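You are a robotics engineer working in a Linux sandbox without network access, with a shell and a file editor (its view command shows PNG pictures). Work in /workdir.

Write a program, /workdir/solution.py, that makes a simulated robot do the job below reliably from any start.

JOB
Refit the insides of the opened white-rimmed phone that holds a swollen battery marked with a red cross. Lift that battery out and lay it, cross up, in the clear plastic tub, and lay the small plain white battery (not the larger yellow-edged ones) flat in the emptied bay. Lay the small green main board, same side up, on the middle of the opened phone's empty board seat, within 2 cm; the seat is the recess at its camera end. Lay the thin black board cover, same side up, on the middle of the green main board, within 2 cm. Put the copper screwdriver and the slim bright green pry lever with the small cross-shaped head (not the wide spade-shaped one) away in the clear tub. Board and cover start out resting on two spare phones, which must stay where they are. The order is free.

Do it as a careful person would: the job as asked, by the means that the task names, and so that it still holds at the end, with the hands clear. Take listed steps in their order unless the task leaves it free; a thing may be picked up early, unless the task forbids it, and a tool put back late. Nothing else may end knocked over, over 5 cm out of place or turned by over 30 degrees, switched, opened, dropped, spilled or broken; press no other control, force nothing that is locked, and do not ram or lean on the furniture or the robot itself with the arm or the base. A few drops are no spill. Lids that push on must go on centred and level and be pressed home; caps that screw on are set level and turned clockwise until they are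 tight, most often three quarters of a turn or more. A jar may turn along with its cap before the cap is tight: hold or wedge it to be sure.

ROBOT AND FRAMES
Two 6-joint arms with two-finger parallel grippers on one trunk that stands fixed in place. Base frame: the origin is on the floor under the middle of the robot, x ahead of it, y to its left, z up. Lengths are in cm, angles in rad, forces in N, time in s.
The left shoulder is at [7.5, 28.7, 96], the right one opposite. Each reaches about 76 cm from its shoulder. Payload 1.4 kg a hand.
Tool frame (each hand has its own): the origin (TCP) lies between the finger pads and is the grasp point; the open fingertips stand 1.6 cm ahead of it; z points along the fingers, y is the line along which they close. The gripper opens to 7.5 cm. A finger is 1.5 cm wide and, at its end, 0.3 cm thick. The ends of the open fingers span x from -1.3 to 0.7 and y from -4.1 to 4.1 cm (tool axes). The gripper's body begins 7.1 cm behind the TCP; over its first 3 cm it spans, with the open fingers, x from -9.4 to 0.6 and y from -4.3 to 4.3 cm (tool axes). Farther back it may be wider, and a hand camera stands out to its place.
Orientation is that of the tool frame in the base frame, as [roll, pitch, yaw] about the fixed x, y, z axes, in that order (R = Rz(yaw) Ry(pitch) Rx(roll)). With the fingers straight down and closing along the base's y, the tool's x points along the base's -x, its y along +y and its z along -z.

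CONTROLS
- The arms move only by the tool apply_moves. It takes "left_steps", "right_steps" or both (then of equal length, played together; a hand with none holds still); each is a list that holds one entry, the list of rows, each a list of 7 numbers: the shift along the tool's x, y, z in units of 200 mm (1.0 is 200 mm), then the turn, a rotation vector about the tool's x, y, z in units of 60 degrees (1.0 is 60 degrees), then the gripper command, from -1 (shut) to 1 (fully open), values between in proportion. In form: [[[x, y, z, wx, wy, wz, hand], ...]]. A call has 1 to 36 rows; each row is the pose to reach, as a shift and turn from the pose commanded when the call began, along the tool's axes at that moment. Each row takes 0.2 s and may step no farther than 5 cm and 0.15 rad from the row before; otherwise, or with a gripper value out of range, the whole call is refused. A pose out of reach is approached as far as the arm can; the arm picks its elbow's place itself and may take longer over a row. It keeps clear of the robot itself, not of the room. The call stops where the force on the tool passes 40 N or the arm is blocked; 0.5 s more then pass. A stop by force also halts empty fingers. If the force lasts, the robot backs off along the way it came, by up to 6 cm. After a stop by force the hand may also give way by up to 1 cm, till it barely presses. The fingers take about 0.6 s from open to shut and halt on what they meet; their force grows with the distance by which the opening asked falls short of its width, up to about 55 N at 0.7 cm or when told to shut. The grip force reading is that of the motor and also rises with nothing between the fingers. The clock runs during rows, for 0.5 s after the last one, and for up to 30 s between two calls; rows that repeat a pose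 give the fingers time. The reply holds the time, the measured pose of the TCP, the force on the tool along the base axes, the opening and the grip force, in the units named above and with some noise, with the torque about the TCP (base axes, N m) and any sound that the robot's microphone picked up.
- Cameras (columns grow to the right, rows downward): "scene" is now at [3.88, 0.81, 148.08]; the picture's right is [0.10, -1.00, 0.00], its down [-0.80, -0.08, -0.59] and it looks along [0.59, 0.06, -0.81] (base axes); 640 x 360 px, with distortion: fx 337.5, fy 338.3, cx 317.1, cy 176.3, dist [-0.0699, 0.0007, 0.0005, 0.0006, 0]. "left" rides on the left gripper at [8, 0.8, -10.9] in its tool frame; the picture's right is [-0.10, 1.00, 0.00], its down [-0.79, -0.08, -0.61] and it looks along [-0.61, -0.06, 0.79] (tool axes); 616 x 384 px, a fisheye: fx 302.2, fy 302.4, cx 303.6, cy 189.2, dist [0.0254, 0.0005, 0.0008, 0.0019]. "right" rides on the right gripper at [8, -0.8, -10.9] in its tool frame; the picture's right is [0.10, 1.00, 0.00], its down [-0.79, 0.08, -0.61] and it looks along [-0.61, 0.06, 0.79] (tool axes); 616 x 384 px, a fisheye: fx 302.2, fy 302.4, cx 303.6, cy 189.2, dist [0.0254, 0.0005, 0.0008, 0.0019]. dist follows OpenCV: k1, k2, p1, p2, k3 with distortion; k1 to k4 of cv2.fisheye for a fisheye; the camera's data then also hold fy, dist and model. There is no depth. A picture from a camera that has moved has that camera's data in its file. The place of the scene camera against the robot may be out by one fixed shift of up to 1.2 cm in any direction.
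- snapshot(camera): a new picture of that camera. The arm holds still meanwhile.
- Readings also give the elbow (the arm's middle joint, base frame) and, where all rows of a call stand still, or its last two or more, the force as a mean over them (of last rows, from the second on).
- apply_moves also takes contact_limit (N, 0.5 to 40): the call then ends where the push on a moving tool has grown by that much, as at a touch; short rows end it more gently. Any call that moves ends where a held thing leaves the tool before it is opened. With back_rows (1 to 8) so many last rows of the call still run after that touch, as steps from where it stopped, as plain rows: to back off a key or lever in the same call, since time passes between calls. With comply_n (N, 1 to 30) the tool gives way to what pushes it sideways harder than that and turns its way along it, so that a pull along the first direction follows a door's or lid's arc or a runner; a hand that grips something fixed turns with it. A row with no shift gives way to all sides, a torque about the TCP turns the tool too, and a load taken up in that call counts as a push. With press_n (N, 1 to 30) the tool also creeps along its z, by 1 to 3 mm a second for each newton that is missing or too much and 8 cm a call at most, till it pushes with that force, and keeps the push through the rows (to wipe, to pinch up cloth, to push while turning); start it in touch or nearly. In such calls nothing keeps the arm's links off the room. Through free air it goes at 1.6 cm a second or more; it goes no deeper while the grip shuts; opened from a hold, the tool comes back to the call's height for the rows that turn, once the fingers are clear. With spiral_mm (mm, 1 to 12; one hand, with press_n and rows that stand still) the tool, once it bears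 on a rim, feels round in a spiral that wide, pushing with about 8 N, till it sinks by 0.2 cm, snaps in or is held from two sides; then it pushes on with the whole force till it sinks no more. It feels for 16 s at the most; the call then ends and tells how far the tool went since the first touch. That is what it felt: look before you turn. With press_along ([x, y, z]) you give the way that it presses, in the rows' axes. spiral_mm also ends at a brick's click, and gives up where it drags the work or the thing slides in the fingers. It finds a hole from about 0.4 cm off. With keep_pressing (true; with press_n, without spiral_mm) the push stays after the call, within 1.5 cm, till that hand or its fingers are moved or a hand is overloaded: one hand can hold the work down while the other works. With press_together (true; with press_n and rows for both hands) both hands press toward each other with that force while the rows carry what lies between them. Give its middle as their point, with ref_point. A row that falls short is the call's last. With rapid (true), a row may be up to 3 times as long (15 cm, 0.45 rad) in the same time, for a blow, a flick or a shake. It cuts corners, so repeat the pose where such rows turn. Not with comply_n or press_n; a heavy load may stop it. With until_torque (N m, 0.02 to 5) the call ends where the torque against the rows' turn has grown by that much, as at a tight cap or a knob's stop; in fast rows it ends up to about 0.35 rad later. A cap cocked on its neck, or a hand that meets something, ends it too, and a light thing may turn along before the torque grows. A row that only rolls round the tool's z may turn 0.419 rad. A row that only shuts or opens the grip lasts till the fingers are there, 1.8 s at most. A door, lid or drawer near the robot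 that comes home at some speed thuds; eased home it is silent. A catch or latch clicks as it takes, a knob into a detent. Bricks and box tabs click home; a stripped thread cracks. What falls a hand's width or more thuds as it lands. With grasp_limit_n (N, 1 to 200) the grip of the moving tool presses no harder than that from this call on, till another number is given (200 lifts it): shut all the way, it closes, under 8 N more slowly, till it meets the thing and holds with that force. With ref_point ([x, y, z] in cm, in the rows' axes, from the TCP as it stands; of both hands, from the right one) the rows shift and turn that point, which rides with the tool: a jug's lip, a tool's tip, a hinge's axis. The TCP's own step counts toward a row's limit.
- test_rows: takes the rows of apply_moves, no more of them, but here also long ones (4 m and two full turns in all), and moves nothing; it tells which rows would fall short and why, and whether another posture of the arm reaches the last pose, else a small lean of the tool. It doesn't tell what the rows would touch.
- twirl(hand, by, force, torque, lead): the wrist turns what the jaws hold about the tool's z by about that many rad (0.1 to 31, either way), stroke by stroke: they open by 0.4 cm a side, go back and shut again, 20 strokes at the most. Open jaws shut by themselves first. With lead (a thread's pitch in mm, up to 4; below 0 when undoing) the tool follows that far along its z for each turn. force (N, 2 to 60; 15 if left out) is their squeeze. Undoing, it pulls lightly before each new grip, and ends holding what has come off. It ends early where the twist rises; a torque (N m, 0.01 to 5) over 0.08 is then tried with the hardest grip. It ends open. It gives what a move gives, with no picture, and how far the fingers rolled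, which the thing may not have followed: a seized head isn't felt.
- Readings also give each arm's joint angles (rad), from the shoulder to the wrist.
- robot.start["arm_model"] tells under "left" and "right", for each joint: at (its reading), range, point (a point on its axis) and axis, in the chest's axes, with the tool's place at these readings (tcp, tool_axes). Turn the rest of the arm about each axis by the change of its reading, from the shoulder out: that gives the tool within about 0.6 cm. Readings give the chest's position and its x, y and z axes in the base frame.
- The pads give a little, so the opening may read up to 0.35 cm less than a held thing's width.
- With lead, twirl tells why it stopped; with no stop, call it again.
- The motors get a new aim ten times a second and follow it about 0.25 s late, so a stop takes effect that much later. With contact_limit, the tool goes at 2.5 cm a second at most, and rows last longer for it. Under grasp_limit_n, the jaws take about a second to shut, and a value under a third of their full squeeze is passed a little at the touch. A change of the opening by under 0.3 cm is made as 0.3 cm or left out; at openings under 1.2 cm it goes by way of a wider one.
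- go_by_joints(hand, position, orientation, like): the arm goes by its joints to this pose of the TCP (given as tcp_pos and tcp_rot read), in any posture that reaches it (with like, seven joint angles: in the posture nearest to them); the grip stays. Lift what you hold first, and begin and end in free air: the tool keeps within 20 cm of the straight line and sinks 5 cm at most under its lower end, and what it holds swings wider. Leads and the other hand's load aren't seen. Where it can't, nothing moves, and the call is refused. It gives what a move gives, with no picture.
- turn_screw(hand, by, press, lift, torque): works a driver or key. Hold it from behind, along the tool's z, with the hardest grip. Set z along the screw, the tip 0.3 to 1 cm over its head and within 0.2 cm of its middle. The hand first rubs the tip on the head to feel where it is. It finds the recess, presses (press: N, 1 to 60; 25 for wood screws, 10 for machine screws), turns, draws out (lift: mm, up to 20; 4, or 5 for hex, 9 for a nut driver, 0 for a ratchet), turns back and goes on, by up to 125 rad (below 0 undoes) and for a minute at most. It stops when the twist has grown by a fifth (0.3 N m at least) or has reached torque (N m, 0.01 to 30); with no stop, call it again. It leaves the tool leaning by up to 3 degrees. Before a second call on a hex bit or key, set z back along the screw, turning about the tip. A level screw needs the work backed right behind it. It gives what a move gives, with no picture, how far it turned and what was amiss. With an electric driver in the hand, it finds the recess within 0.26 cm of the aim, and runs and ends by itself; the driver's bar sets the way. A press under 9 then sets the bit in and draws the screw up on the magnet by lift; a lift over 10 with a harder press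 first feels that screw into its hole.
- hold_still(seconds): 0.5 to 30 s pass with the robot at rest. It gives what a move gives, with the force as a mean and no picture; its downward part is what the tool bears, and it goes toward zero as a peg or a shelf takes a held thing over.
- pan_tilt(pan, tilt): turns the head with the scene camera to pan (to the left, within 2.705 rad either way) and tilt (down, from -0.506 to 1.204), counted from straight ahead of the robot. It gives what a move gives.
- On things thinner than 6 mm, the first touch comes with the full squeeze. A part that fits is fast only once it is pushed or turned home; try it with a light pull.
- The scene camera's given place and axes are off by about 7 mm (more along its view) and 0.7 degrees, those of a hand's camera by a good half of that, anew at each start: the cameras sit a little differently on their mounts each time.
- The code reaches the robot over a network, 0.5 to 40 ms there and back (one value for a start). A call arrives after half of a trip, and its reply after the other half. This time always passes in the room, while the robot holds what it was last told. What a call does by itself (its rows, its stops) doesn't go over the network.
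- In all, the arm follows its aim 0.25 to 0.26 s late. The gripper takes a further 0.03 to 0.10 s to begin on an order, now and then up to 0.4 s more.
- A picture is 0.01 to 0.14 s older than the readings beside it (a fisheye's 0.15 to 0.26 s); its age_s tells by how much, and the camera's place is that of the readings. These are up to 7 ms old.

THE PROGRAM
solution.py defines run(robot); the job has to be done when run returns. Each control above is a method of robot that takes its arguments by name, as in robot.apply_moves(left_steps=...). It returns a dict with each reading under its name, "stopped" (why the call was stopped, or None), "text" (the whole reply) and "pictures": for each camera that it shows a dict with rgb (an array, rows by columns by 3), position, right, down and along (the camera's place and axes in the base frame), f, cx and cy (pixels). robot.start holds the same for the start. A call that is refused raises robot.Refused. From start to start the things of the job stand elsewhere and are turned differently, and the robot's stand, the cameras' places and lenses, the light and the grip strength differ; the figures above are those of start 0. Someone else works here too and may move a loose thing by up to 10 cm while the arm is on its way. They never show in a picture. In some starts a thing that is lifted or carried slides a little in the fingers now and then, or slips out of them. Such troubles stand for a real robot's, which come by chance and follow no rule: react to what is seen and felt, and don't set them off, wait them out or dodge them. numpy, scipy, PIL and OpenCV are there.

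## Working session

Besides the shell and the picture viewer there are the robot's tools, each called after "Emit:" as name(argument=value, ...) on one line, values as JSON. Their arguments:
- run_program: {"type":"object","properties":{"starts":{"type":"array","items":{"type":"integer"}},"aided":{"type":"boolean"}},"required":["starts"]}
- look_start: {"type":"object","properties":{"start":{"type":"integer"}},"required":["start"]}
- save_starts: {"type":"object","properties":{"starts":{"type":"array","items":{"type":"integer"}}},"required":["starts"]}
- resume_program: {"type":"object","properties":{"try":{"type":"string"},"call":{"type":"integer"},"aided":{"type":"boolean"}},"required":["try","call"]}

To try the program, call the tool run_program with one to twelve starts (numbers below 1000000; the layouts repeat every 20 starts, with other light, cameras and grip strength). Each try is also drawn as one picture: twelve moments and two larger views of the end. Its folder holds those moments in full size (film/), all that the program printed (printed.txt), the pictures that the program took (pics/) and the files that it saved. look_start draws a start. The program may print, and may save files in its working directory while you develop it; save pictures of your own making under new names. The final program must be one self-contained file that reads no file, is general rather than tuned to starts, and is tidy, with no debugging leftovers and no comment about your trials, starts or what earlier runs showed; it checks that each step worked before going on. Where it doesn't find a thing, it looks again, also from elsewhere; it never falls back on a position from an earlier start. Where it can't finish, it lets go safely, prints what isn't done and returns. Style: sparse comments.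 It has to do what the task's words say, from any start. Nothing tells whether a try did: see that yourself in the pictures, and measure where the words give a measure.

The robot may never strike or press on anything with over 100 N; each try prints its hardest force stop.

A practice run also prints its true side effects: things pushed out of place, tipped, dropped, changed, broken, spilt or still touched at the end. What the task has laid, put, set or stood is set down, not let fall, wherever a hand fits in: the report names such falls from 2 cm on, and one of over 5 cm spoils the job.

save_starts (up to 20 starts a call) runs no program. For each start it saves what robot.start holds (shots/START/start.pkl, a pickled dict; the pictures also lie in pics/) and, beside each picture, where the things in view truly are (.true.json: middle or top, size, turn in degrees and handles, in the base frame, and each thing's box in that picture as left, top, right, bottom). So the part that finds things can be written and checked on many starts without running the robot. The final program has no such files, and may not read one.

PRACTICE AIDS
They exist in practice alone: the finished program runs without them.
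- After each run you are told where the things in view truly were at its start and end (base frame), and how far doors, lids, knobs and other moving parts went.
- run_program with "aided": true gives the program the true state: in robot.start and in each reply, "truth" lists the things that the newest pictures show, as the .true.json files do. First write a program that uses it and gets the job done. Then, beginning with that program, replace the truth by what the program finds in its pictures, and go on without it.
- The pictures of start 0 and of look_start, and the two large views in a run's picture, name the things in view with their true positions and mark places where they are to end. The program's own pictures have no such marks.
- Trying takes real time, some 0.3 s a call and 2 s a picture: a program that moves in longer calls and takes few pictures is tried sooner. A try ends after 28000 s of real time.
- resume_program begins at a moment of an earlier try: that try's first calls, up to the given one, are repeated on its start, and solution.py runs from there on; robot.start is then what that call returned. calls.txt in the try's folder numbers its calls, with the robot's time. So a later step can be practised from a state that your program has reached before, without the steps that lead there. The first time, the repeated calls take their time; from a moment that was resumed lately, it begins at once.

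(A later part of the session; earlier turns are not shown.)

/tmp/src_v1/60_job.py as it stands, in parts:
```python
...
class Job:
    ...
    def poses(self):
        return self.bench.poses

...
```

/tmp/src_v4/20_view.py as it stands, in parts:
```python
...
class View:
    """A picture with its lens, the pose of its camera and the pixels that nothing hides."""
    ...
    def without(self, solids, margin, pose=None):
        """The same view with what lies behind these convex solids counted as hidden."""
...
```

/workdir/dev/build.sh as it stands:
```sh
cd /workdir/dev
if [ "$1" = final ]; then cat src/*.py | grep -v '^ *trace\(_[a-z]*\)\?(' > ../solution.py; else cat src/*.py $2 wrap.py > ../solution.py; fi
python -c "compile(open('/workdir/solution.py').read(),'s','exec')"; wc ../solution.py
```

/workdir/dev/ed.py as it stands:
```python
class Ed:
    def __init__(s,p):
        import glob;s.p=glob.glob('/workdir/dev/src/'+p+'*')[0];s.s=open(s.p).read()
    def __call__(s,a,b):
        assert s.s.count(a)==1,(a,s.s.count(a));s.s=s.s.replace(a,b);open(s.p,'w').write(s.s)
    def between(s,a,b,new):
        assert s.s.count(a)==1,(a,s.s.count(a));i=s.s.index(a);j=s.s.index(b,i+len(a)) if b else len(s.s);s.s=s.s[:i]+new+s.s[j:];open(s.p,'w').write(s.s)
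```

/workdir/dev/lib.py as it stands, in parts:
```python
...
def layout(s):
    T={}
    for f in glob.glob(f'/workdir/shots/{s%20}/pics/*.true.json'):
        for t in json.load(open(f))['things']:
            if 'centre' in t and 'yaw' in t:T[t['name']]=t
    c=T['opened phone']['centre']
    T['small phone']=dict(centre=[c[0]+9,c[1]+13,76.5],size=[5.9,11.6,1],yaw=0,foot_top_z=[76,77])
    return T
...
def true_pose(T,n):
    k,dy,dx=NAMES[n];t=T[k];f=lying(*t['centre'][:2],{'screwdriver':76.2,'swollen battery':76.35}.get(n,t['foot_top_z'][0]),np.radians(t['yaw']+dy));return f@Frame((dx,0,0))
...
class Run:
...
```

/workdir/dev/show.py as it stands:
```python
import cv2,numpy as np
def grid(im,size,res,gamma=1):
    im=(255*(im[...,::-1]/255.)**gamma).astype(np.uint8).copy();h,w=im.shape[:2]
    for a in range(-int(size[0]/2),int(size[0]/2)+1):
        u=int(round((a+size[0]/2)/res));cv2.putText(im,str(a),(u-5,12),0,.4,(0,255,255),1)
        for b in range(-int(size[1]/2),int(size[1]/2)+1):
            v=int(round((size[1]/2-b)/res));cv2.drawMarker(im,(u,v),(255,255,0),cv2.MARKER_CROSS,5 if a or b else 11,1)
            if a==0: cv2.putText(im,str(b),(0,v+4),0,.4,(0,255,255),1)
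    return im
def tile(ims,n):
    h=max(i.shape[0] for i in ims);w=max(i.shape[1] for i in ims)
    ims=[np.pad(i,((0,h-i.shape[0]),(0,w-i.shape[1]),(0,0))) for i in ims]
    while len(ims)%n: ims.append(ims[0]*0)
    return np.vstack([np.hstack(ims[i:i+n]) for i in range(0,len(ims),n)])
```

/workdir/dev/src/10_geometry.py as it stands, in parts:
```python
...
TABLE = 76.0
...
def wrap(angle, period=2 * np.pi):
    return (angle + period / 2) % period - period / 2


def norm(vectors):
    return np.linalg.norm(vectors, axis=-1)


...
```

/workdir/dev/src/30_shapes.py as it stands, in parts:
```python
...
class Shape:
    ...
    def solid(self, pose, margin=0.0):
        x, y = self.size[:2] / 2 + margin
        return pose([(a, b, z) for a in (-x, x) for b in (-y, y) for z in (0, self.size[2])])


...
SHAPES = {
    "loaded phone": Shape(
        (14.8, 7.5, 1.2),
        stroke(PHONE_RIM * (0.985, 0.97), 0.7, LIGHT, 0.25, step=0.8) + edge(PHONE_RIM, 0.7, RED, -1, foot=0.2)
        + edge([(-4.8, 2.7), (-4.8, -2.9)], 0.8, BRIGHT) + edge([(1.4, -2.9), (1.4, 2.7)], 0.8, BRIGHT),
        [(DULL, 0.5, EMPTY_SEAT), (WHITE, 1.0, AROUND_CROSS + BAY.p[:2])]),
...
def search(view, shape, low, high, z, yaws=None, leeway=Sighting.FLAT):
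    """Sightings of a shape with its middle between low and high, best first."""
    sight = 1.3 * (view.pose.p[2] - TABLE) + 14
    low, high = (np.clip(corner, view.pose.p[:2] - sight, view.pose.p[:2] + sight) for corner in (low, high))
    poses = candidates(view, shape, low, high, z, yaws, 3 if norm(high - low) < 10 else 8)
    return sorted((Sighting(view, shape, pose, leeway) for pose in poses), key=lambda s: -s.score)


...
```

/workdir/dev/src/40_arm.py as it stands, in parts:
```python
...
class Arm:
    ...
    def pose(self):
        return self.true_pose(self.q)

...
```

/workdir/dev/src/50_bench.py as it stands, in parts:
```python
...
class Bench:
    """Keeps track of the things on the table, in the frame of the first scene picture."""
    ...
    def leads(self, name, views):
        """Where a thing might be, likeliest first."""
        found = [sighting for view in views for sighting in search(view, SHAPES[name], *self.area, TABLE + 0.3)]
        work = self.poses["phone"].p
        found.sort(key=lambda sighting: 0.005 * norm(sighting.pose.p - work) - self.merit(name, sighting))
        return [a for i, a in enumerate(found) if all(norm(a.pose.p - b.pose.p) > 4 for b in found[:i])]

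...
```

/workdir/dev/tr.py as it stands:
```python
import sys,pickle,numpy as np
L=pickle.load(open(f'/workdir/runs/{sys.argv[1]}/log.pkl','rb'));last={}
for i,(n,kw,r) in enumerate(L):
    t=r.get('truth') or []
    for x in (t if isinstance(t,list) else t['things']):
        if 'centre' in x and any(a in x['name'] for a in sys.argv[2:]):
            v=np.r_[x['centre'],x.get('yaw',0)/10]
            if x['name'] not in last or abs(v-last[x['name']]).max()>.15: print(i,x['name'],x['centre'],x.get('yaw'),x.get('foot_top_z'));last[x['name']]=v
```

```bash
cd /workdir/dev; cat > sc.py <<'E'
"""sc.py RUNPREFIX: scene detections, best/second score and error."""
from lib import *
from multiprocessing import Pool
def work(d):
    L=pickle.load(open(d+'/log.pkl','rb'));T=layout(int(d.split('start')[1]))
    v=View(next(r for n,kw,r in L if n=='snapshot' and kw['camera']=='scene')['pictures']['scene']);del L
    f=search(v,SHAPES['loaded phone'],(20,-40),(75,40),TABLE);ph=f[0].pose;off=ph.p-true_pose(T,'phone').p
    def second(f):return max([s.score for s in f if norm(s.pose.p-f[0].pose.p)>3.5]+[0])
    o=f'{d[14:]:14s} ph {f[0].score:.2f}/{second(f):.2f}';m=ph.p
    area=np.maximum(m[:2]-(16,48),(18,-65)),np.minimum(m[:2]+(21,40),(78,65));b=v.without([SHAPES['phone'].solid(ph,.6)],1)
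    for n,h in Bench.START_HEIGHT.items():
        f=search(b,SHAPES[n],*area,TABLE+h);t=true_pose(T,n);e=norm((f[0].pose.p-off-t.p)[:2]);a=abs(np.degrees(wrap(f[0].pose.yaw-t.yaw,SHAPES[n].period)))
        o+=f' | {n[:5]} {f[0].score:.2f}/{second(f):.2f}'+(f' E{e:.0f}' if e>1 else '')+(f' A{a:.0f}' if a>8 else '')
    return o
with Pool(2) as P:print(*P.map(work,sorted(glob.glob('/workdir/runs/'+sys.argv[1]+'*')),1),sep='\n')
E
time python3 sc.py '01[34]'
```

```text
013_start0     ph 0.76/0.36 | tub 0.82/0.46 | white 0.77/0.02 | main  0.72/0.45 | board 0.71/0.45 | pry l 0.59/0.19 | screw 0.34/0.31
013_start13    ph 0.80/0.27 | tub 0.89/0.53 | white 0.80/0.01 | main  0.69/0.40 | board 0.72/0.40 | pry l 0.46/0.11 | screw 0.43/0.39
013_start14    ph 0.71/0.29 | tub 0.83/0.51 | white 0.74/0.11 | main  0.67/0.34 | board 0.58/0.36 | pry l 0.44/0.12 | screw 0.41/0.37 E24 A81
013_start16    ph 0.69/0.40 | tub 0.84/0.54 | white 0.80/0.05 | main  0.60/0.37 | board 0.68/0.38 | pry l 0.69/0.17 | screw 0.33/0.24 E13 A175
013_start2     ph 0.71/0.25 | tub 0.90/0.59 | white 0.80/0.03 | main  0.71/0.31 | board 0.69/0.41 | pry l 0.68/0.25 | screw 0.32/0.20 E28 A96
013_start21    ph 0.63/0.25 | tub 0.89/0.50 | white 0.71/0.01 | main  0.64/0.34 | board 0.61/0.36 | pry l 0.62/0.09 | screw 0.42/0.25
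013_start3     ph 0.60/0.26 | tub 0.69/0.48 | white 0.69/0.00 | main  0.71/0.30 | board 0.63/0.40 | pry l 0.56/0.13 | screw 0.44/0.40 E10 A93
013_start9     ph 0.70/0.27 | tub 0.81/0.43 | white 0.77/0.01 | main  0.69/0.00 | board 0.59/0.35 | pry l 0.34/0.10 | screw 0.35/0.32
014_start40    ph 0.67/0.29 | tub 0.88/0.45 | white 0.76/0.09 | main  0.65/0.31 | board 0.63/0.42 | pry l 0.61/0.00 | screw 0.28/0.24 E11 A179
014_start41    ph 0.65/0.32 | tub 0.90/0.51 | white 0.66/0.01 | main  0.66/0.37 | board 0.70/0.38 | pry l 0.72/0.13 | screw 0.28/0.22 E26 A82
014_start44    ph 0.71/0.28 | tub 0.92/0.50 | white 0.81/0.02 | main  0.71/0.32 | board 0.70/0.43 | pry l 0.53/0.10 | screw 0.42/0.38
014_start45    ph 0.70/0.28 | tub 0.89/0.53 | white 0.74/0.05 | main  0.65/0.32 | board 0.58/0.38 | pry l 0.42/0.13 | screw 0.28/0.27 E10 A180
014_start46    ph 0.69/0.25 | tub 0.85/0.44 | white 0.73/0.00 | main  0.80/0.36 | board 0.61/0.36 | pry l 0.53/0.09 | screw 0.31/0.31 E29 A85
014_start47    ph 0.66/0.33 | tub 0.92/0.56 | white 0.78/0.04 | main  0.71/0.30 | board 0.68/0.40 | pry l 0.68/0.21 | screw 0.33/0.23 E25 A146
014_start48    ph 0.67/0.24 | tub 0.87/0.53 | white 0.82/0.04 | main  0.59/0.34 | board 0.66/0.40 | pry l 0.40/0.19 E1 | screw 0.28/0.24 E10 A178
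014_start49    ph 0.61/0.27 | tub 0.85/0.42 | white 0.66/0.00 | main  0.68/0.23 | board 0.61/0.33 | pry l 0.59/0.10 | screw 0.40/0.37
014_start50    ph 0.68/0.35 | tub 0.89/0.64 | white 0.77/0.03 | main  0.66/0.37 | board 0.67/0.41 | pry l 0.68/0.11 | screw 0.48/0.32
014_start54    ph 0.73/0.30 | tub 0.84/0.55 | white 0.73/0.05 | main  0.70/0.44 | board 0.63/0.35 | pry l 0.55/0.11 | screw 0.42/0.38 E10 A92
real	0m29.138s
user	0m53.500s
sys	0m1.011s
```

```bash
cd /workdir/dev; cat > e1.py <<'E'
from ed import Ed
e=Ed('50')
e(', "pry lever": 0, "screwdriver": 0.2}',', "pry lever": 0}')
e('''        self.poses["screwdriver"] = self.leads(''','''        # The screwdriver is too slim for the head's camera.
        self.poses["screwdriver"] = self.leads(''')
E
PYTHONPATH=. python3 e1.py; sh build.sh
```

```text
 1591  9342 76238 ../solution.py
```

Emit:
run_program(starts=[42,43,51,52,53,55,56,57,58,59], aided=true)

```text
start 42: the program ran to its end; ended at 440 s after 273 calls; force stops 0; side effects: none; picture: runs/015_start42/film.png
truly, at the start (base frame, cm): screwdriver middle [35.6, -10.0, 76.5], turned -92.0 degrees; parts tub middle [44.9, -26.0, 78.0], turned 102.0 degrees; pry lever middle [33.0, -14.0, 76.2], turned 0.0 degrees; swollen battery middle [39.3, -0.1, 76.8], turned -90.0 degrees; parts tub top [44.9, -26.0, 76.4], turned 102.0 degrees; spare battery middle [29.2, -36.1, 76.2], turned 60.0 degrees; battery bay top [39.1, -0.1, 76.4], turned -90.0 degrees; main board middle [50.4, 9.8, 77.1], turned 150.0 degrees; board cover seat top [45.4, 0.0, 76.5], turned -90.0 degrees; board cover middle [36.0, 14.0, 77.1], turned -90.0 degrees; speaker module middle [34.7, 0.0, 76.6], turned -90.0 degrees; swivel cap middle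 [29.7, -10.0, 77.0], turned to 0.0 degrees (shut 0.0, open 360.0); small phone frame middle [44.2, -25.8, 77.4], turned -165.0 degrees; opened phone middle [41.0, 0.0, 76.4], turned -90.0 degrees; phone middle [36.0, 14.0, 76.5], turned 0.0 degrees; small phone frame middle [45.7, -25.6, 76.7], turned -170.0 degrees
truly, at the end (base frame, cm): screwdriver middle [48.7, -24.3, 77.4], turned 14.0 degrees; parts tub middle [44.9, -26.0, 78.0], turned 102.0 degrees; pry lever middle [40.6, -26.7, 77.5], turned -172.0 degrees; swollen battery middle [45.0, -25.9, 78.1], turned 12.0 degrees; parts tub top [44.9, -26.0, 76.4], turned 102.0 degrees; spare battery middle [39.5, 0.2, 76.6], turned -90.0 degrees; battery bay top [39.4, 0.2, 76.4], turned -90.0 degrees; board cover seat top [45.7, 0.4, 76.5], turned -90.0 degrees; board cover middle [45.8, 0.4, 76.7], turned -90.0 degrees; small phone frame middle [44.4, -25.8, 77.4], turned -165.0 degrees; small phone frame middle [45.8, -25.6, 76.7], turned -170.0 degrees; swivel cap middle [50.1, -30.1, 77.4], turned to 0.6 degrees (shut 0.0, open 360.0); power key middle [39.1, 16.0, 76.5], slid to -0.0 (shut 0.0, open 0.1); phone middle [36.0, 14.0, 76.5], turned 0.0 degrees; screw dish middle [56.5, -42.5, 76.7], turned -90.0 degrees
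truly, parts that move: swivel cap turns from 0 (shut) to 360 (open) degrees: 0 at the start, 0 to 0.6 on the way, 0.6 at the end; tweezer leg turns from 0 (shut) to 3 (open) degrees: -0 at the start, -0 to -0 on the way, -0 at the end; power key slides from 0 (shut) to 1 (open) mm: -0 at the start, -0 to -0 on the way, -0 at the end
swollen battery: the right arm stopped short: stopped in row 14 (right hand): the held thing left the tool; the commanded pose is now the measured one
swollen battery: the swollen battery is not where it was
white battery: the right arm stopped short: stopped in row 7 (right hand): the held thing left the tool; the commanded pose is now the measured one
main board: the left arm stopped short: stopped in row 9 (left hand): the held thing left the tool; the commanded pose is now the measured one
board cover: the left arm stopped short: stopped in row 21 (left hand): the held thing left the tool; the commanded pose is now the measured one
All six things are in place.

start 43: the program ran to its end; ended at 31 s after 19 calls; force stops 0; side effects: none; picture: runs/015_start43/film.png
truly, at the start (base frame, cm): screwdriver middle [45.6, -10.0, 76.5], turned -92.0 degrees; parts tub middle [58.0, -16.0, 78.0], turned -90.0 degrees; pry lever middle [43.0, -14.0, 76.2], turned 0.0 degrees; swollen battery middle [49.3, -0.1, 76.8], turned -90.0 degrees; parts tub top [58.0, -16.0, 76.4], turned -90.0 degrees; spare battery middle [44.4, -27.0, 76.2], turned 90.0 degrees; battery bay top [49.1, -0.1, 76.4], turned -90.0 degrees; main board middle [59.3, 15.8, 77.1], turned 165.0 degrees; board cover seat top [55.4, 0.0, 76.5], turned -90.0 degrees; board cover middle [46.0, 14.0, 77.1], turned -90.0 degrees; speaker module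 middle [44.7, 0.0, 76.6], turned -90.0 degrees; phone middle [46.0, 14.0, 76.5], turned 0.0 degrees; opened phone middle [51.0, 0.0, 76.4], turned -90.0 degrees; small phone frame middle [57.1, -16.2, 76.7], turned -2.0 degrees; small phone frame middle [58.6, -16.3, 77.4], turned 3.0 degrees; small phone middle [60.0, 13.0, 76.5], turned 0.0 degrees
truly, at the end (base frame, cm): screwdriver middle [45.6, -10.0, 76.5], turned -92.0 degrees; parts tub middle [58.0, -16.0, 78.0], turned -90.0 degrees; pry lever middle [43.0, -14.0, 76.2], turned 0.0 degrees; swollen battery middle [49.3, -0.1, 76.8], turned -90.0 degrees; parts tub top [58.0, -16.0, 76.4], turned -90.0 degrees; spare battery middle [44.4, -27.0, 76.2], turned 90.0 degrees; battery bay top [49.1, -0.1, 76.4], turned -90.0 degrees; main board middle [59.3, 15.8, 77.1], turned 165.0 degrees; board cover seat top [55.4, 0.0, 76.5], turned -90.0 degrees; board cover middle [46.0, 14.0, 77.1], turned -90.0 degrees; small phone frame middle [57.1, -16.2, 76.7], turned -2.0 degrees; small phone frame middle [58.6, -16.3, 77.4], turned 3.0 degrees; tiny screw middle [44.5, -3.1, 76.6], turned -90.0 degrees; opened phone middle [51.0, 0.0, 76.4], turned -90.0 degrees; swivel cap middle [39.7, -10.0, 77.0], turned to 0.0 degrees (shut 0.0, open 360.0); tiny screw middle [44.5, -0.2, 76.6], turned -90.0 degrees
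truly, parts that move: tweezer leg turns from 0 (shut) to 3 (open) degrees: -0 at the start, -0 to -0 on the way, -0 at the end; swivel cap turns from 0 (shut) to 360 (open) degrees: 0 at the start, 0 to 0 on the way, 0 at the end
Stopped: row 1 steps farther than a row can; nothing moved
Not done: swollen battery, screwdriver, pry lever, white battery, main board, board cover

start 51: the program ran to its end; ended at 303 s after 194 calls; force stops 0; side effects: none; picture: runs/015_start51/film.png
truly, at the start (base frame, cm): screwdriver middle [40.6, -10.0, 76.5], turned -92.0 degrees; parts tub middle [53.0, -16.0, 78.0], turned -90.0 degrees; pry lever middle [38.0, -14.0, 76.2], turned 0.0 degrees; swollen battery middle [44.3, -0.1, 76.8], turned -90.0 degrees; parts tub top [53.0, -16.0, 76.4], turned -90.0 degrees; spare battery middle [41.4, -31.3, 76.2], turned 5.0 degrees; battery bay top [44.1, -0.1, 76.4], turned -90.0 degrees; main board middle [55.7, 9.7, 77.1], turned 158.0 degrees; board cover seat top [50.4, 0.0, 76.5], turned -90.0 degrees; board cover middle [41.0, 14.0, 77.1], turned -90.0 degrees; swivel cap middle [34.7, -10.0, 77.0], turned to 0.0 degrees (shut 0.0, open 360.0); speaker module middle [39.7, 0.0, 76.6], turned -90.0 degrees; phone middle [41.0, 14.0, 76.5], turned 0.0 degrees; opened phone middle [46.0, 0.0, 76.4], turned -90.0 degrees; small phone frame middle [52.1, -16.2, 76.7], turned -2.0 degrees; small phone frame middle [53.6, -16.3, 77.4], turned 3.0 degrees
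truly, at the end (base frame, cm): parts tub middle [53.0, -16.0, 78.0], turned -90.0 degrees; pry lever middle [49.3, -16.0, 77.4], turned -179.0 degrees; swollen battery middle [53.3, -15.8, 78.1], turned 1.0 degrees; parts tub top [53.0, -16.0, 76.4], turned -90.0 degrees; spare battery middle [44.4, 0.0, 76.6], turned -89.0 degrees; battery bay top [44.1, 0.0, 76.4], turned -90.0 degrees; board cover seat top [50.4, 0.1, 76.5], turned -90.0 degrees; board cover middle [50.6, 0.1, 76.7], turned -90.0 degrees; phone middle [41.0, 14.0, 76.5], turned 0.0 degrees
truly, parts that move: swivel cap turns from 0 (shut) to 360 (open) degrees: 0 at the start, 0 to 0.1 on the way, 0.1 at the end; wallet flap turns from 178 (shut) to 0 (open) degrees: 0 at the start, 0 to 0 on the way, 0 at the end; power key slides from 0 (shut) to 1 (open) mm: -0 at the start, -0 to -0 on the way, -0 at the end
All six things are in place.

start 52: the program ran to its end; ended at 319 s after 203 calls; force stops 0; side effects: none; picture: runs/015_start52/film.png
truly, at the start (base frame, cm): screwdriver middle [30.6, -5.0, 76.5], turned -92.0 degrees; parts tub middle [43.0, -11.0, 78.0], turned -90.0 degrees; pry lever middle [28.0, -9.0, 76.2], turned 0.0 degrees; swollen battery middle [34.4, 4.9, 76.8], turned -90.0 degrees; parts tub top [43.0, -11.0, 76.4], turned -90.0 degrees; spare battery middle [38.8, -25.7, 76.2], turned 84.0 degrees; battery bay top [34.1, 4.9, 76.4], turned -90.0 degrees; main board middle [45.9, 15.6, 77.1], turned 165.0 degrees; board cover seat top [40.4, 5.0, 76.5], turned -90.0 degrees; board cover middle [31.0, 19.0, 77.1], turned -90.0 degrees; swivel cap middle [24.7, -5.0, 77.0], turned to 0.0 degrees (shut 0.0, open 360.0); small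 phone frame middle [42.1, -11.2, 76.7], turned -2.0 degrees; small phone frame middle [43.6, -11.3, 77.4], turned 3.0 degrees; speaker module middle [29.7, 5.0, 76.6], turned -90.0 degrees; phone middle [31.0, 19.0, 76.5], turned 0.0 degrees; opened phone middle [36.0, 5.0, 76.4], turned -90.0 degrees
truly, at the end (base frame, cm): screwdriver middle [47.2, -10.4, 76.8], turned 2.0 degrees; parts tub middle [43.0, -11.0, 78.0], turned -90.0 degrees; pry lever middle [39.1, -11.1, 77.3], turned 1.0 degrees; swollen battery middle [43.4, -10.6, 78.1], turned 0.0 degrees; parts tub top [43.0, -11.0, 76.4], turned -90.0 degrees; spare battery middle [34.3, 5.0, 76.6], turned -89.0 degrees; battery bay top [34.1, 5.0, 76.4], turned -90.0 degrees; main board middle [40.4, 5.3, 76.5], turned 91.0 degrees; board cover seat top [40.4, 5.1, 76.5], turned -90.0 degrees; board cover middle [40.7, 5.2, 76.8], turned -89.0 degrees; phone middle [31.0, 19.0, 76.5], turned 0.0 degrees; screw dish middle [51.5, -37.5, 76.7], turned -90.0 degrees; small phone middle [45.0, 18.0, 76.5], turned 0.0 degrees; temperature dial middle [61.3, -47.8, 79.0], turned to 0.0 degrees (shut 0.0, open 120.0)
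truly, parts that move: swivel cap turns from 0 (shut) to 360 (open) degrees: 0 at the start, 0 to 0 on the way, 0 at the end; temperature dial turns from 0 (shut) to 120 (open) degrees: 0 at the start, 0 to 0 on the way, 0 at the end; tweezer leg turns from 0 (shut) to 3 (open) degrees: -0 at the start, -0 to -0 on the way, -0 at the end; power key slides from 0 (shut) to 1 (open) mm: -0 at the start, -0 to -0 on the way, -0 at the end
All six things are in place.

start 53: the program ran to its end; ended at 325 s after 201 calls; force stops 0; side effects: none; picture: runs/015_start53/film.png
truly, at the start (base frame, cm): screwdriver middle [35.6, -20.0, 76.5], turned -92.0 degrees; parts tub middle [48.0, -26.0, 78.0], turned -90.0 degrees; pry lever middle [33.0, -24.0, 76.2], turned 0.0 degrees; swollen battery middle [39.3, -10.1, 76.8], turned -90.0 degrees; parts tub top [48.0, -26.0, 76.4], turned -90.0 degrees; spare battery middle [33.6, -36.9, 76.2], turned -160.0 degrees; battery bay top [39.1, -10.1, 76.4], turned -90.0 degrees; main board middle [50.7, -0.1, 77.1], turned -155.0 degrees; board cover seat top [45.4, -10.0, 76.5], turned -90.0 degrees; board cover middle [36.0, 4.0, 77.1], turned -90.0 degrees; swivel cap middle [29.7, -20.0, 77.0], turned to 0.0 degrees (shut 0.0, open 360.0); phone middle [36.0, 4.0, 76.5], turned 0.0 degrees; speaker module middle [34.7, -10.0, 76.6], turned -90.0 degrees; small phone frame middle [47.1, -26.2, 76.7], turned -2.0 degrees; opened phone middle [41.0, -10.0, 76.4], turned -90.0 degrees; small phone frame middle [48.6, -26.3, 77.4], turned 3.0 degrees
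truly, at the end (base frame, cm): screwdriver middle [51.9, -25.4, 78.0], turned 1.0 degrees; parts tub middle [48.0, -26.0, 78.0], turned -90.0 degrees; pry lever middle [44.1, -26.1, 77.3], turned -180.0 degrees; swollen battery middle [48.2, -25.7, 78.1], turned -1.0 degrees; parts tub top [48.0, -26.0, 76.4], turned -90.0 degrees; spare battery middle [39.4, -10.0, 76.6], turned -90.0 degrees; battery bay top [39.1, -10.0, 76.4], turned -90.0 degrees; main board middle [45.7, -9.8, 76.4], turned -90.0 degrees; board cover seat top [45.4, -9.8, 76.5], turned -90.0 degrees; board cover middle [45.5, -9.9, 76.8], turned -89.0 degrees; small phone frame middle [47.1, -26.2, 76.7], turned -2.0 degrees; small phone frame middle [48.6, -26.4, 77.4], turned 3.0 degrees; swivel cap middle [51.9, -31.4, 78.0], turned to 0.2 degrees (shut 0.0, open 360.0); tiny screw middle [34.5, -13.0, 76.6], turned -90.0 degrees; screw dish middle [56.5, -52.5, 76.7], turned -90.0 degrees; tiny screw middle [34.5, -10.1, 76.6], turned -90.0 degrees
truly, parts that move: swivel cap turns from 0 (shut) to 360 (open) degrees: 0 at the start, 0 to 0.2 on the way, 0.2 at the end; power key slides from 0 (shut) to 1 (open) mm: -0 at the start, -0 to -0 on the way, -0 at the end
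swollen battery: the right arm stopped short: stopped in row 8 (right hand): the held thing left the tool; the commanded pose is now the measured one
board cover: the right arm stopped short: stopped in row 9 (right hand): the held thing left the tool; the commanded pose is now the measured one
All six things are in place.

start 55: the program ran to its end; ended at 362 s after 233 calls; force stops 0; side effects: none; picture: runs/015_start55/film.png
truly, at the start (base frame, cm): screwdriver middle [45.6, -5.0, 76.5], turned -92.0 degrees; parts tub middle [58.0, -11.0, 78.0], turned -90.0 degrees; pry lever middle [43.0, -9.0, 76.2], turned 0.0 degrees; swollen battery middle [49.4, 4.9, 76.8], turned -90.0 degrees; parts tub top [58.0, -11.0, 76.4], turned -90.0 degrees; spare battery middle [41.7, -28.6, 76.2], turned 24.0 degrees; battery bay top [49.1, 4.9, 76.4], turned -90.0 degrees; main board middle [59.1, 21.8, 77.1], turned -81.0 degrees; board cover seat top [55.4, 5.0, 76.5], turned -90.0 degrees; board cover middle [46.0, 19.0, 77.1], turned -90.0 degrees; speaker module middle [44.7, 5.0, 76.6], turned -90.0 degrees; phone middle [46.0, 19.0, 76.5], turned 0.0 degrees; opened phone middle [51.0, 5.0, 76.4], turned -90.0 degrees; small phone frame middle [57.1, -11.2, 76.7], turned -2.0 degrees; small phone frame middle [58.6, -11.3, 77.4], turned 3.0 degrees; small phone middle [60.0, 18.0, 76.5], turned 0.0 degrees
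truly, at the end (base frame, cm): screwdriver middle [53.6, -11.7, 76.8], turned 0.0 degrees; parts tub middle [58.2, -11.0, 78.0], turned -90.0 degrees; pry lever middle [62.4, -10.9, 77.9], turned -175.0 degrees; swollen battery middle [58.9, -11.2, 78.1], turned -91.0 degrees; parts tub top [58.2, -11.0, 76.4], turned -90.0 degrees; spare battery middle [49.5, 5.0, 76.6], turned -90.0 degrees; battery bay top [49.2, 4.9, 76.4], turned -90.0 degrees; board cover seat top [55.5, 5.0, 76.5], turned -90.0 degrees; board cover middle [55.3, 5.0, 76.7], turned -90.0 degrees; phone middle [46.0, 19.0, 76.5], turned 0.0 degrees
truly, parts that move: swivel cap turns from 0 (shut) to 360 (open) degrees: 0 at the start, -0.8 to 12.8 on the way, -0.8 at the end; wallet flap turns from 178 (shut) to 0 (open) degrees: 0 at the start, 0 to 0 on the way, 0 at the end; tweezer leg turns from 0 (shut) to 3 (open) degrees: -0 at the start, -0 to -0 on the way, -0 at the end; power key slides from 0 (shut) to 1 (open) mm: -0 at the start, -0 to -0 on the way, -0 at the end
All six things are in place.

start 56: the program ran to its end; ended at 333 s after 215 calls; force stops 0; side effects: none; picture: runs/015_start56/film.png
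truly, at the start (base frame, cm): screwdriver middle [40.6, -10.0, 76.5], turned -92.0 degrees; parts tub middle [51.0, -19.1, 78.0], turned 1.0 degrees; pry lever middle [38.0, -14.0, 76.2], turned 0.0 degrees; swollen battery middle [44.3, -0.1, 76.8], turned -90.0 degrees; parts tub top [51.0, -19.1, 76.4], turned 1.0 degrees; spare battery middle [47.1, -34.8, 76.2], turned 32.0 degrees; battery bay top [44.1, -0.1, 76.4], turned -90.0 degrees; main board middle [54.5, 12.1, 77.1], turned 110.0 degrees; board cover seat top [50.4, 0.0, 76.5], turned -90.0 degrees; board cover middle [41.0, 14.0, 77.1], turned -90.0 degrees; swivel cap middle [34.7, -10.0, 77.0], turned to 0.0 degrees (shut 0.0, open 360.0); phone middle [41.0, 14.0, 76.5], turned 0.0 degrees; speaker module middle [39.7, 0.0, 76.6], turned -90.0 degrees; small phone frame middle [51.3, -18.5, 77.4], turned 94.0 degrees; small phone frame middle [51.2, -20.0, 76.7], turned 89.0 degrees; opened phone middle [46.0, 0.0, 76.4], turned -90.0 degrees
truly, at the end (base frame, cm): screwdriver middle [51.8, -22.9, 77.4], turned -89.0 degrees; parts tub middle [51.0, -19.1, 78.0], turned 1.0 degrees; pry lever middle [50.9, -14.7, 77.1], turned 70.0 degrees; swollen battery middle [51.4, -19.1, 78.1], turned -89.0 degrees; parts tub top [51.0, -19.1, 76.4], turned 1.0 degrees; spare battery middle [44.3, 0.1, 76.6], turned -89.0 degrees; battery bay top [44.1, 0.0, 76.4], turned -90.0 degrees; board cover seat top [50.4, 0.1, 76.5], turned -90.0 degrees; board cover middle [50.5, 0.1, 76.6], turned -90.0 degrees; swivel cap middle [45.8, -23.0, 77.4], turned to 0.0 degrees (shut 0.0, open 360.0); phone middle [41.0, 14.0, 76.5], turned 0.0 degrees; small phone frame middle [51.2, -20.0, 76.7], turned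 89.0 degrees; small phone frame middle [51.3, -18.5, 77.4], turned 94.0 degrees
truly, parts that move: swivel cap turns from 0 (shut) to 360 (open) degrees: 0 at the start, 0 to 0 on the way, 0 at the end; temperature dial turns from 0 (shut) to 120 (open) degrees: 0 at the start, 0 to 0 on the way, 0 at the end; warming plate switch turns from -12 (shut) to 12 (open) degrees: -12 at the start, -12 to -12 on the way, -12 at the end; tweezer leg turns from 0 (shut) to 3 (open) degrees: -0 at the start, -0 to -0 on the way, -0 at the end; power key slides from 0 (shut) to 1 (open) mm: -0 at the start, -0 to -0 on the way, -0 at the end
All six things are in place.

start 57: the program ran to its end; ended at 363 s after 236 calls; force stops 0; side effects: none; picture: runs/015_start57/film.png
truly, at the start (base frame, cm): screwdriver middle [45.6, -10.0, 76.5], turned -92.0 degrees; parts tub middle [58.0, -16.0, 78.0], turned -90.0 degrees; pry lever middle [43.0, -14.0, 76.2], turned 0.0 degrees; swollen battery middle [49.3, -0.1, 76.8], turned -90.0 degrees; parts tub top [58.0, -16.0, 76.4], turned -90.0 degrees; spare battery middle [49.2, -33.7, 76.2], turned 57.0 degrees; battery bay top [49.1, -0.1, 76.4], turned -90.0 degrees; main board middle [60.0, 16.0, 77.1], turned -137.0 degrees; board cover seat top [55.4, 0.0, 76.5], turned -90.0 degrees; board cover middle [46.0, 14.0, 77.1], turned -90.0 degrees; phone middle [46.0, 14.0, 76.5], turned 0.0 degrees; swivel cap middle [39.7, -10.0, 77.0], turned to 0.0 degrees (shut 0.0, open 360.0); speaker module middle [44.7, 0.0, 76.6], turned -90.0 degrees; opened phone middle [51.0, 0.0, 76.4], turned -90.0 degrees; small phone frame middle [57.1, -16.2, 76.7], turned -2.0 degrees; small phone frame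 middle [58.6, -16.3, 77.4], turned 3.0 degrees
truly, at the end (base frame, cm): screwdriver middle [53.7, -15.9, 77.4], turned -1.0 degrees; parts tub middle [57.9, -16.0, 78.0], turned -90.0 degrees; pry lever middle [62.5, -17.9, 77.1], turned -11.0 degrees; swollen battery middle [58.0, -16.2, 78.1], turned -94.0 degrees; parts tub top [57.9, -16.0, 76.4], turned -90.0 degrees; spare battery middle [49.4, -0.1, 76.6], turned -91.0 degrees; battery bay top [49.2, 0.0, 76.4], turned -90.0 degrees; board cover seat top [55.5, 0.1, 76.5], turned -90.0 degrees; board cover middle [55.7, 0.0, 76.7], turned -90.0 degrees; phone middle [46.0, 14.0, 76.5], turned 0.0 degrees; swivel cap middle [53.6, -21.8, 77.4], turned to 0.0 degrees (shut 0.0, open 360.0)
truly, parts that move: swivel cap turns from 0 (shut) to 360 (open) degrees: 0 at the start, 0 to 0 on the way, 0 at the end; temperature dial turns from 0 (shut) to 120 (open) degrees: 0 at the start, 0 to 0 on the way, 0 at the end; tweezer leg turns from 0 (shut) to 3 (open) degrees: -0 at the start, -0 to -0 on the way, -0 at the end; power key slides from 0 (shut) to 1 (open) mm: -0 at the start, -0 to -0 on the way, -0 at the end
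All six things are in place.

start 58: the program ran to its end; ended at 634 s after 393 calls; force stops 0; side effects: battery doesn't lie flat; picture: runs/015_start58/film.png
truly, at the start (base frame, cm): screwdriver middle [40.6, 0.0, 76.5], turned -92.0 degrees; parts tub middle [53.0, -6.0, 78.0], turned -90.0 degrees; pry lever middle [38.0, -4.0, 76.2], turned 0.0 degrees; swollen battery middle [44.3, 9.9, 76.8], turned -90.0 degrees; parts tub top [53.0, -6.0, 76.4], turned -90.0 degrees; spare battery middle [35.0, -17.1, 76.2], turned 98.0 degrees; battery bay top [44.1, 9.9, 76.4], turned -90.0 degrees; main board middle [56.1, 26.3, 77.1], turned 5.0 degrees; board cover seat top [50.4, 10.0, 76.5], turned -90.0 degrees; board cover middle [41.0, 24.0, 77.1], turned -90.0 degrees; speaker module middle [39.7, 10.0, 76.6], turned -90.0 degrees; swivel cap middle [34.7, 0.0, 77.0], turned to 0.0 degrees (shut 0.0, open 360.0); phone middle [41.0, 24.0, 76.5], turned 0.0 degrees; opened phone middle [46.0, 10.0, 76.4], turned -90.0 degrees; small phone frame middle [52.1, -6.2, 76.7], turned -2.0 degrees; small phone frame middle [53.6, -6.3, 77.4], turned 3.0 degrees
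truly, at the end (base frame, cm): screwdriver middle [48.3, -5.7, 77.7], turned 3.0 degrees; parts tub middle [53.0, -6.0, 78.0], turned -90.0 degrees; pry lever middle [56.9, -5.9, 77.9], turned -178.0 degrees; swollen battery middle [50.8, -3.2, 78.2], turned 1.0 degrees; parts tub top [53.0, -6.0, 76.4], turned -90.0 degrees; spare battery middle [46.5, 15.2, 76.7], turned -94.0 degrees; battery bay top [46.4, 15.8, 76.4], turned -94.0 degrees; board cover seat top [52.7, 15.4, 76.5], turned -94.0 degrees; board cover middle [52.9, 15.4, 76.7], turned -95.0 degrees; phone middle [41.2, 25.7, 76.5], turned 2.0 degrees; speaker module middle [42.0, 16.2, 76.6], turned -94.0 degrees
truly, parts that move: swivel cap turns from 0 (shut) to 360 (open) degrees: 0 at the start, -6.5 to 2.1 on the way, 2.1 at the end; wallet flap turns from 178 (shut) to 0 (open) degrees: 0 at the start, 0 to 0 on the way, 0 at the end; power key slides from 0 (shut) to 1 (open) mm: -0 at the start, -0 to -0 on the way, -0 at the end
swollen battery: the right arm stopped short: stopped in row 4 (right hand): the held thing left the tool; the commanded pose is now the measured one
swollen battery: the right arm stopped short: stopped in row 25 (right hand): the held thing left the tool; the commanded pose is now the measured one
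white battery: the left arm stopped short: stopped in row 28 (left hand): the held thing left the tool; the commanded pose is now the measured one
white battery: the fingers missed the white battery
white battery: the white battery is not where it was
white battery: the fingers missed the white battery
Not done: white battery

start 59: the program ran to its end; ended at 290 s after 188 calls; force stops 0; side effects: none; picture: runs/015_start59/film.png
truly, at the start (base frame, cm): screwdriver middle [30.6, -15.0, 76.5], turned -92.0 degrees; parts tub middle [43.0, -21.0, 78.0], turned -90.0 degrees; pry lever middle [28.0, -19.0, 76.2], turned 0.0 degrees; swollen battery middle [34.3, -5.1, 76.8], turned -90.0 degrees; parts tub top [43.0, -21.0, 76.4], turned -90.0 degrees; spare battery middle [26.3, -32.9, 76.2], turned -55.0 degrees; battery bay top [34.1, -5.1, 76.4], turned -90.0 degrees; main board middle [45.6, 4.5, 77.1], turned -35.0 degrees; board cover seat top [40.4, -5.0, 76.5], turned -90.0 degrees; board cover middle [31.0, 9.0, 77.1], turned -90.0 degrees; speaker module middle [29.7, -5.0, 76.6], turned -90.0 degrees; phone middle [31.0, 9.0, 76.5], turned 0.0 degrees; opened phone middle [36.0, -5.0, 76.4], turned -90.0 degrees; swivel cap middle [24.7, -15.0, 77.0], turned to 0.0 degrees (shut 0.0, open 360.0); small phone frame middle [42.1, -21.2, 76.7], turned -2.0 degrees; small phone frame middle [43.6, -21.3, 77.4], turned 3.0 degrees
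truly, at the end (base frame, cm): screwdriver middle [47.6, -20.5, 76.8], turned 180.0 degrees; parts tub middle [43.0, -21.0, 78.0], turned -90.0 degrees; pry lever middle [39.2, -21.0, 77.3], turned -178.0 degrees; swollen battery middle [43.3, -20.8, 78.1], turned -1.0 degrees; parts tub top [43.0, -21.0, 76.4], turned -90.0 degrees; spare battery middle [34.3, -5.0, 76.6], turned -89.0 degrees; battery bay top [34.1, -5.0, 76.4], turned -90.0 degrees; main board middle [40.5, -4.8, 76.4], turned -90.0 degrees; board cover seat top [40.4, -4.9, 76.5], turned -90.0 degrees; board cover middle [40.6, -4.9, 76.7], turned -90.0 degrees; screw dish middle [51.5, -47.5, 76.7], turned -90.0 degrees; small phone frame middle [42.1, -21.2, 76.7], turned -2.0 degrees; small phone frame middle [43.6, -21.4, 77.4], turned 3.0 degrees; phone middle [31.0, 9.1, 76.5], turned 0.0 degrees; tiny screw middle [29.5, -8.0, 76.6], turned -90.0 degrees
truly, parts that move: swivel cap turns from 0 (shut) to 360 (open) degrees: 0 at the start, -5.3 to 0 on the way, -5.3 at the end; tweezer leg turns from 0 (shut) to 3 (open) degrees: -0 at the start, -0 to -0 on the way, -0 at the end; power key slides from 0 (shut) to 1 (open) mm: -0 at the start, -0 to -0 on the way, -0 at the end
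All six things are in place.
```

```bash
cd /workdir; cat runs/015_start43/out.txt | cut -c1-200 | head -20; cat runs/015_start43/calls.txt | cut -c1-200 | tail -12; cd dev; cat > t.py <<'E'
from lib import *
r=Run('015_start43')
for i,(n,kw,x) in enumerate(r.L):
    if n!='snapshot':print(i,n,np.array(x['left_joint angles']),np.array(x['right_joint angles']),x['right_tcp_pos'],[np.array(v[0])[[0,-1]] for k,v in kw.items() if 'steps' in k])
E
python3 t.py | head -50
```

```text
[16] cpu 3.66
5 13.3 s apply_moves
6 13.3 s snapshot
7 15.7 s apply_moves
8 15.7 s snapshot
9 19.5 s apply_moves
10 19.6 s snapshot
11 20.7 s apply_moves
12 22.1 s go_by_joints
13 28.3 s apply_moves
14 28.3 s snapshot
15 30.9 s apply_moves
16 30.9 s snapshot
0 start [0.74 0.22 0.   1.53 1.38 1.57 0.73] [0.51 0.2  0.   1.55 1.38 1.56 0.5 ] [30.25, -14.02, 99.2] []
1 pan_tilt [0.73 0.22 0.   1.53 1.38 1.57 0.73] [0.5  0.2  0.   1.55 1.38 1.56 0.5 ] [30.26, -14.02, 99.2] []
2 go_by_joints [-0.65 -0.06  0.    1.8   1.4   1.58 -0.35] [0.5  0.2  0.   1.55 1.38 1.56 0.5 ] [30.25, -14.01, 99.21] []
3 go_by_joints [-0.65 -0.06  0.    1.81  1.39  1.58 -0.35] [-0.65 -0.06  0.    1.81  1.39  1.58 -0.35] [22.15, -44.27, 99.95] []
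5 apply_moves [0.28 1.02 0.   0.66 1.38 1.57 0.29] [-0.65 -0.06  0.    1.81  1.39  1.58 -0.35] [22.11, -44.25, 99.95] [array([[-0.01,  0.  , -0.01, -0.  , -0.01, -0.  ,  1.  ],
       [-0.95, -1.79,  0.57,  0.03, -0.06,  0.29,  1.  ]])]
7 apply_moves [ 0.41  1.14  0.    0.59  1.41  1.57 -0.09] [-0.65 -0.06  0.    1.81  1.39  1.58 -0.35] [22.1, -44.25, 99.94] [array([[-0.01,  0.01,  0.  ,  0.  , -0.  , -0.  , -0.33],
       [ 0.11, -0.19,  0.2 , -0.01,  0.08,  0.49, -0.33]])]
9 apply_moves [0.53 1.13 0.   0.7  1.03 1.55 0.53] [-0.65 -0.06  0.    1.81  1.39  1.58 -0.35] [22.07, -44.24, 99.93] [array([[ 0.  , -0.  ,  0.  ,  0.  ,  0.  ,  0.  ,  1.  ],
       [-0.39, -0.42,  0.07,  0.1 , -0.27, -0.48,  1.  ]])]
11 apply_moves [0.52 1.05 0.   0.66 1.12 1.55 0.53] [-0.65 -0.06  0.    1.81  1.39  1.58 -0.35] [22.07, -44.24, 99.93] [array([[-0.01, -0.01, -0.07,  0.  , -0.  ,  0.  ,  1.  ],
       [-0.05, -0.03, -0.25,  0.02, -0.03, -0.  ,  1.  ]])]
12 go_by_joints [-0.64 -0.06  0.    1.81  1.4   1.58 -0.34] [-0.65 -0.07  0.    1.81  1.4   1.58 -0.35] [22.07, -44.21, 99.93] []
13 apply_moves [-0.64 -0.06  0.    1.81  1.4   1.58 -0.34] [0.3  1.04 0.   0.62 1.39 1.57 0.31] [51.0, -14.49, 88.87] [array([[-0.01, -0.  , -0.  ,  0.  , -0.01,  0.  ,  1.  ],
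       [-0.93,  1.84,  0.57, -0.04, -0.06, -0.29,  1.  ]])]
15 apply_moves [-0.64 -0.06  0.    1.81  1.4   1.58 -0.34] [ 0.43  1.2   0.    0.47  1.33  1.57 -0.06] [52.17, -9.06, 84.62] [array([[-0.01, -0.  ,  0.01, -0.  , -0.01,  0.  , -0.33],
       [ 0.11,  0.19,  0.2 ,  0.02,  0.08, -0.49, -0.33]])]
```

```bash
cd /workdir; python3 dev/tr.py 015_start58 'opened phone' | head -40; sed -n '/===== white/,/===== main/p' runs/015_start58/out.txt | grep  'off\|plan\|TROUBLE\|gripped\|WEDG\|touch\|lifted' | cut -c1-170 | head -70
```

```text
0 opened phone [46.0, 10.0, 76.4] -90.0 [76.0, 76.7]
30 opened phone [46.1, 10.3, 76.4] -90.0 [76.0, 76.7]
52 opened phone [46.3, 10.4, 76.4] -90.0 [76.0, 76.7]
187 opened phone [46.3, 10.6, 76.4] -90.0 [76.0, 76.7]
190 opened phone [46.0, 10.7, 76.6] -90.0 [76.0, 77.2]
192 opened phone [46.3, 11.2, 77.0] -90.0 [76.0, 78.0]
194 opened phone [46.3, 11.6, 76.6] -90.0 [76.0, 77.2]
196 opened phone [46.6, 12.3, 76.6] -90.0 [76.0, 77.2]
198 opened phone [46.7, 12.9, 76.5] -91.0 [76.0, 77.1]
200 opened phone [46.8, 12.9, 76.7] -91.0 [76.0, 77.3]
202 opened phone [47.0, 13.3, 76.6] -92.0 [76.0, 77.3]
205 opened phone [47.1, 13.7, 76.5] -92.0 [76.0, 77.1]
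217 opened phone [47.4, 14.2, 76.5] -93.0 [76.0, 76.9]
229 opened phone [47.6, 14.4, 76.6] -94.0 [76.0, 77.2]
232 opened phone [47.6, 14.6, 76.6] -93.0 [76.0, 77.2]
242 opened phone [47.9, 14.8, 76.6] -94.0 [76.0, 77.2]
249 opened phone [48.0, 15.0, 76.6] -94.0 [76.0, 77.1]
251 opened phone [48.1, 15.2, 76.6] -95.0 [76.0, 77.2]
263 opened phone [48.2, 15.3, 76.4] -95.0 [76.0, 76.7]
281 opened phone [48.3, 15.5, 76.4] -95.0 [76.0, 76.7]
323 opened phone [48.3, 15.7, 76.4] -95.0 [76.0, 76.7]
[113]   plan white battery right 4.06 lean 6.0 width 5.8 None [42.78 -0.18 76.  ] -2.36
[120]    touch [-0.06 -0.   -0.06 -0.13 -0.34 -0.11] tip [ 37.01 -17.31  76.05]
[122]    gripped 5.75
[124]    lifted 5.73 0.06
[132]    touch [ 0.03 -0.09 -0.15  0.13  0.08 -0.16] tip [42.72 -0.13 76.15]
[137]   plan white battery left 0.6 lean -0.0 width 5.8 phone [-1.87 -0.12  0.35] 0.0
[155]    touch [ 0.11  0.01  0.    0.    0.09 -0.25] tip [43.23  0.45 76.07]
[157]    gripped 5.75
[159]    lifted 5.75 0.0
[161] TROUBLE white battery the left arm stopped short: stopped in row 28 (left hand): the held thing left the tool; the commanded pose is now the measured one
[176]    off 0.9 [-0.25 -0.21  0.78] -1.97 7.15 [-0.2  -0.05 -0.03 -0.05] [-0.77 -0.26 -0.69 -0.37]
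[178]    off 0.82 [-0.23 -0.24  0.53] -1.6 5.1 [-0.16 -0.06  0.03 -0.05] [-0.72 -0.26 -0.68 -0.36]
[178]   plan white battery left 2.47 lean -0.0 width 5.8 phone [-1.87 -0.12  0.35] 0.0
[186]    touch [ 0.02 -0.03 -0.16  0.07  0.11  0.16] tip [45.58  9.71 76.73]
[188]    gripped 5.96
[190]    lifted 5.96 -0.33
[267]    off 0.7 [-0.34 -0.6   0.63] -0.39 4.53 [-0.02 -0.11  0.13 -0.11] [-0.76 -0.48 -0.74 -0.57]
[269]    off 0.85 [-0.13 -0.44  0.28] -0.11 3.57 [-0.04 -0.09  0.12 -0.09] [-0.72 -0.45 -0.67 -0.44]
[269]   plan white battery left 2.47 lean -0.0 width 5.8 phone [-1.87 -0.12  0.35] 0.0
[278]    touch [ 0.15 -0.08  0.16 -0.17 -0.38  0.18] tip [47.44 14.84 76.36]
[280]    gripped 6.01
[280] TROUBLE white battery the fingers missed the white battery
[293]    off 0.82 [-0.12 -0.53  0.24] -0.23 4.43 [-0.08 -0.1   0.06 -0.11] [-0.72 -0.51 -0.71 -0.52]
[295]    off 0.85 [-0.09 -0.51  0.18] 0.13 3.32 [-0.03 -0.1   0.13 -0.09] [-0.71 -0.5  -0.7  -0.49]
[295]   plan white battery left 3.47 lean -0.0 width 5.8 phone [-1.87 -0.12  0.35] 0.0
[297] TROUBLE white battery the white battery is not where it was
[309]    off 0.81 [-0.12 -0.52  0.27] -0.2 4.18 [-0.08 -0.1   0.05 -0.1 ] [-0.73 -0.51 -0.7  -0.51]
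[311]    off 0.89 [-0.11 -0.51  0.21] 0.02 3.25 [-0.05 -0.1   0.11 -0.09] [-0.72 -0.5  -0.71 -0.5 ]
[311]   plan white battery left 3.47 lean -0.0 width 5.8 phone [-1.87 -0.12  0.35] 0.0
[320]    touch [-0.05  0.01  0.2  -0.18  0.18 -0.18] tip [47.67 14.79 76.35]
[322]    gripped 6.01
[322] TROUBLE white battery the fingers missed the white battery
[335]    off 0.79 [-0.16 -0.51  0.3 ] -0.2 3.9 [-0.11 -0.13  0.01 -0.13] [-0.74 -0.51 -0.69 -0.52]
[337]    off 0.89 [-0.14 -0.5   0.21] 0.04 3.03 [-0.08 -0.13  0.07 -0.11] [-0.71 -0.5  -0.69 -0.49]
```

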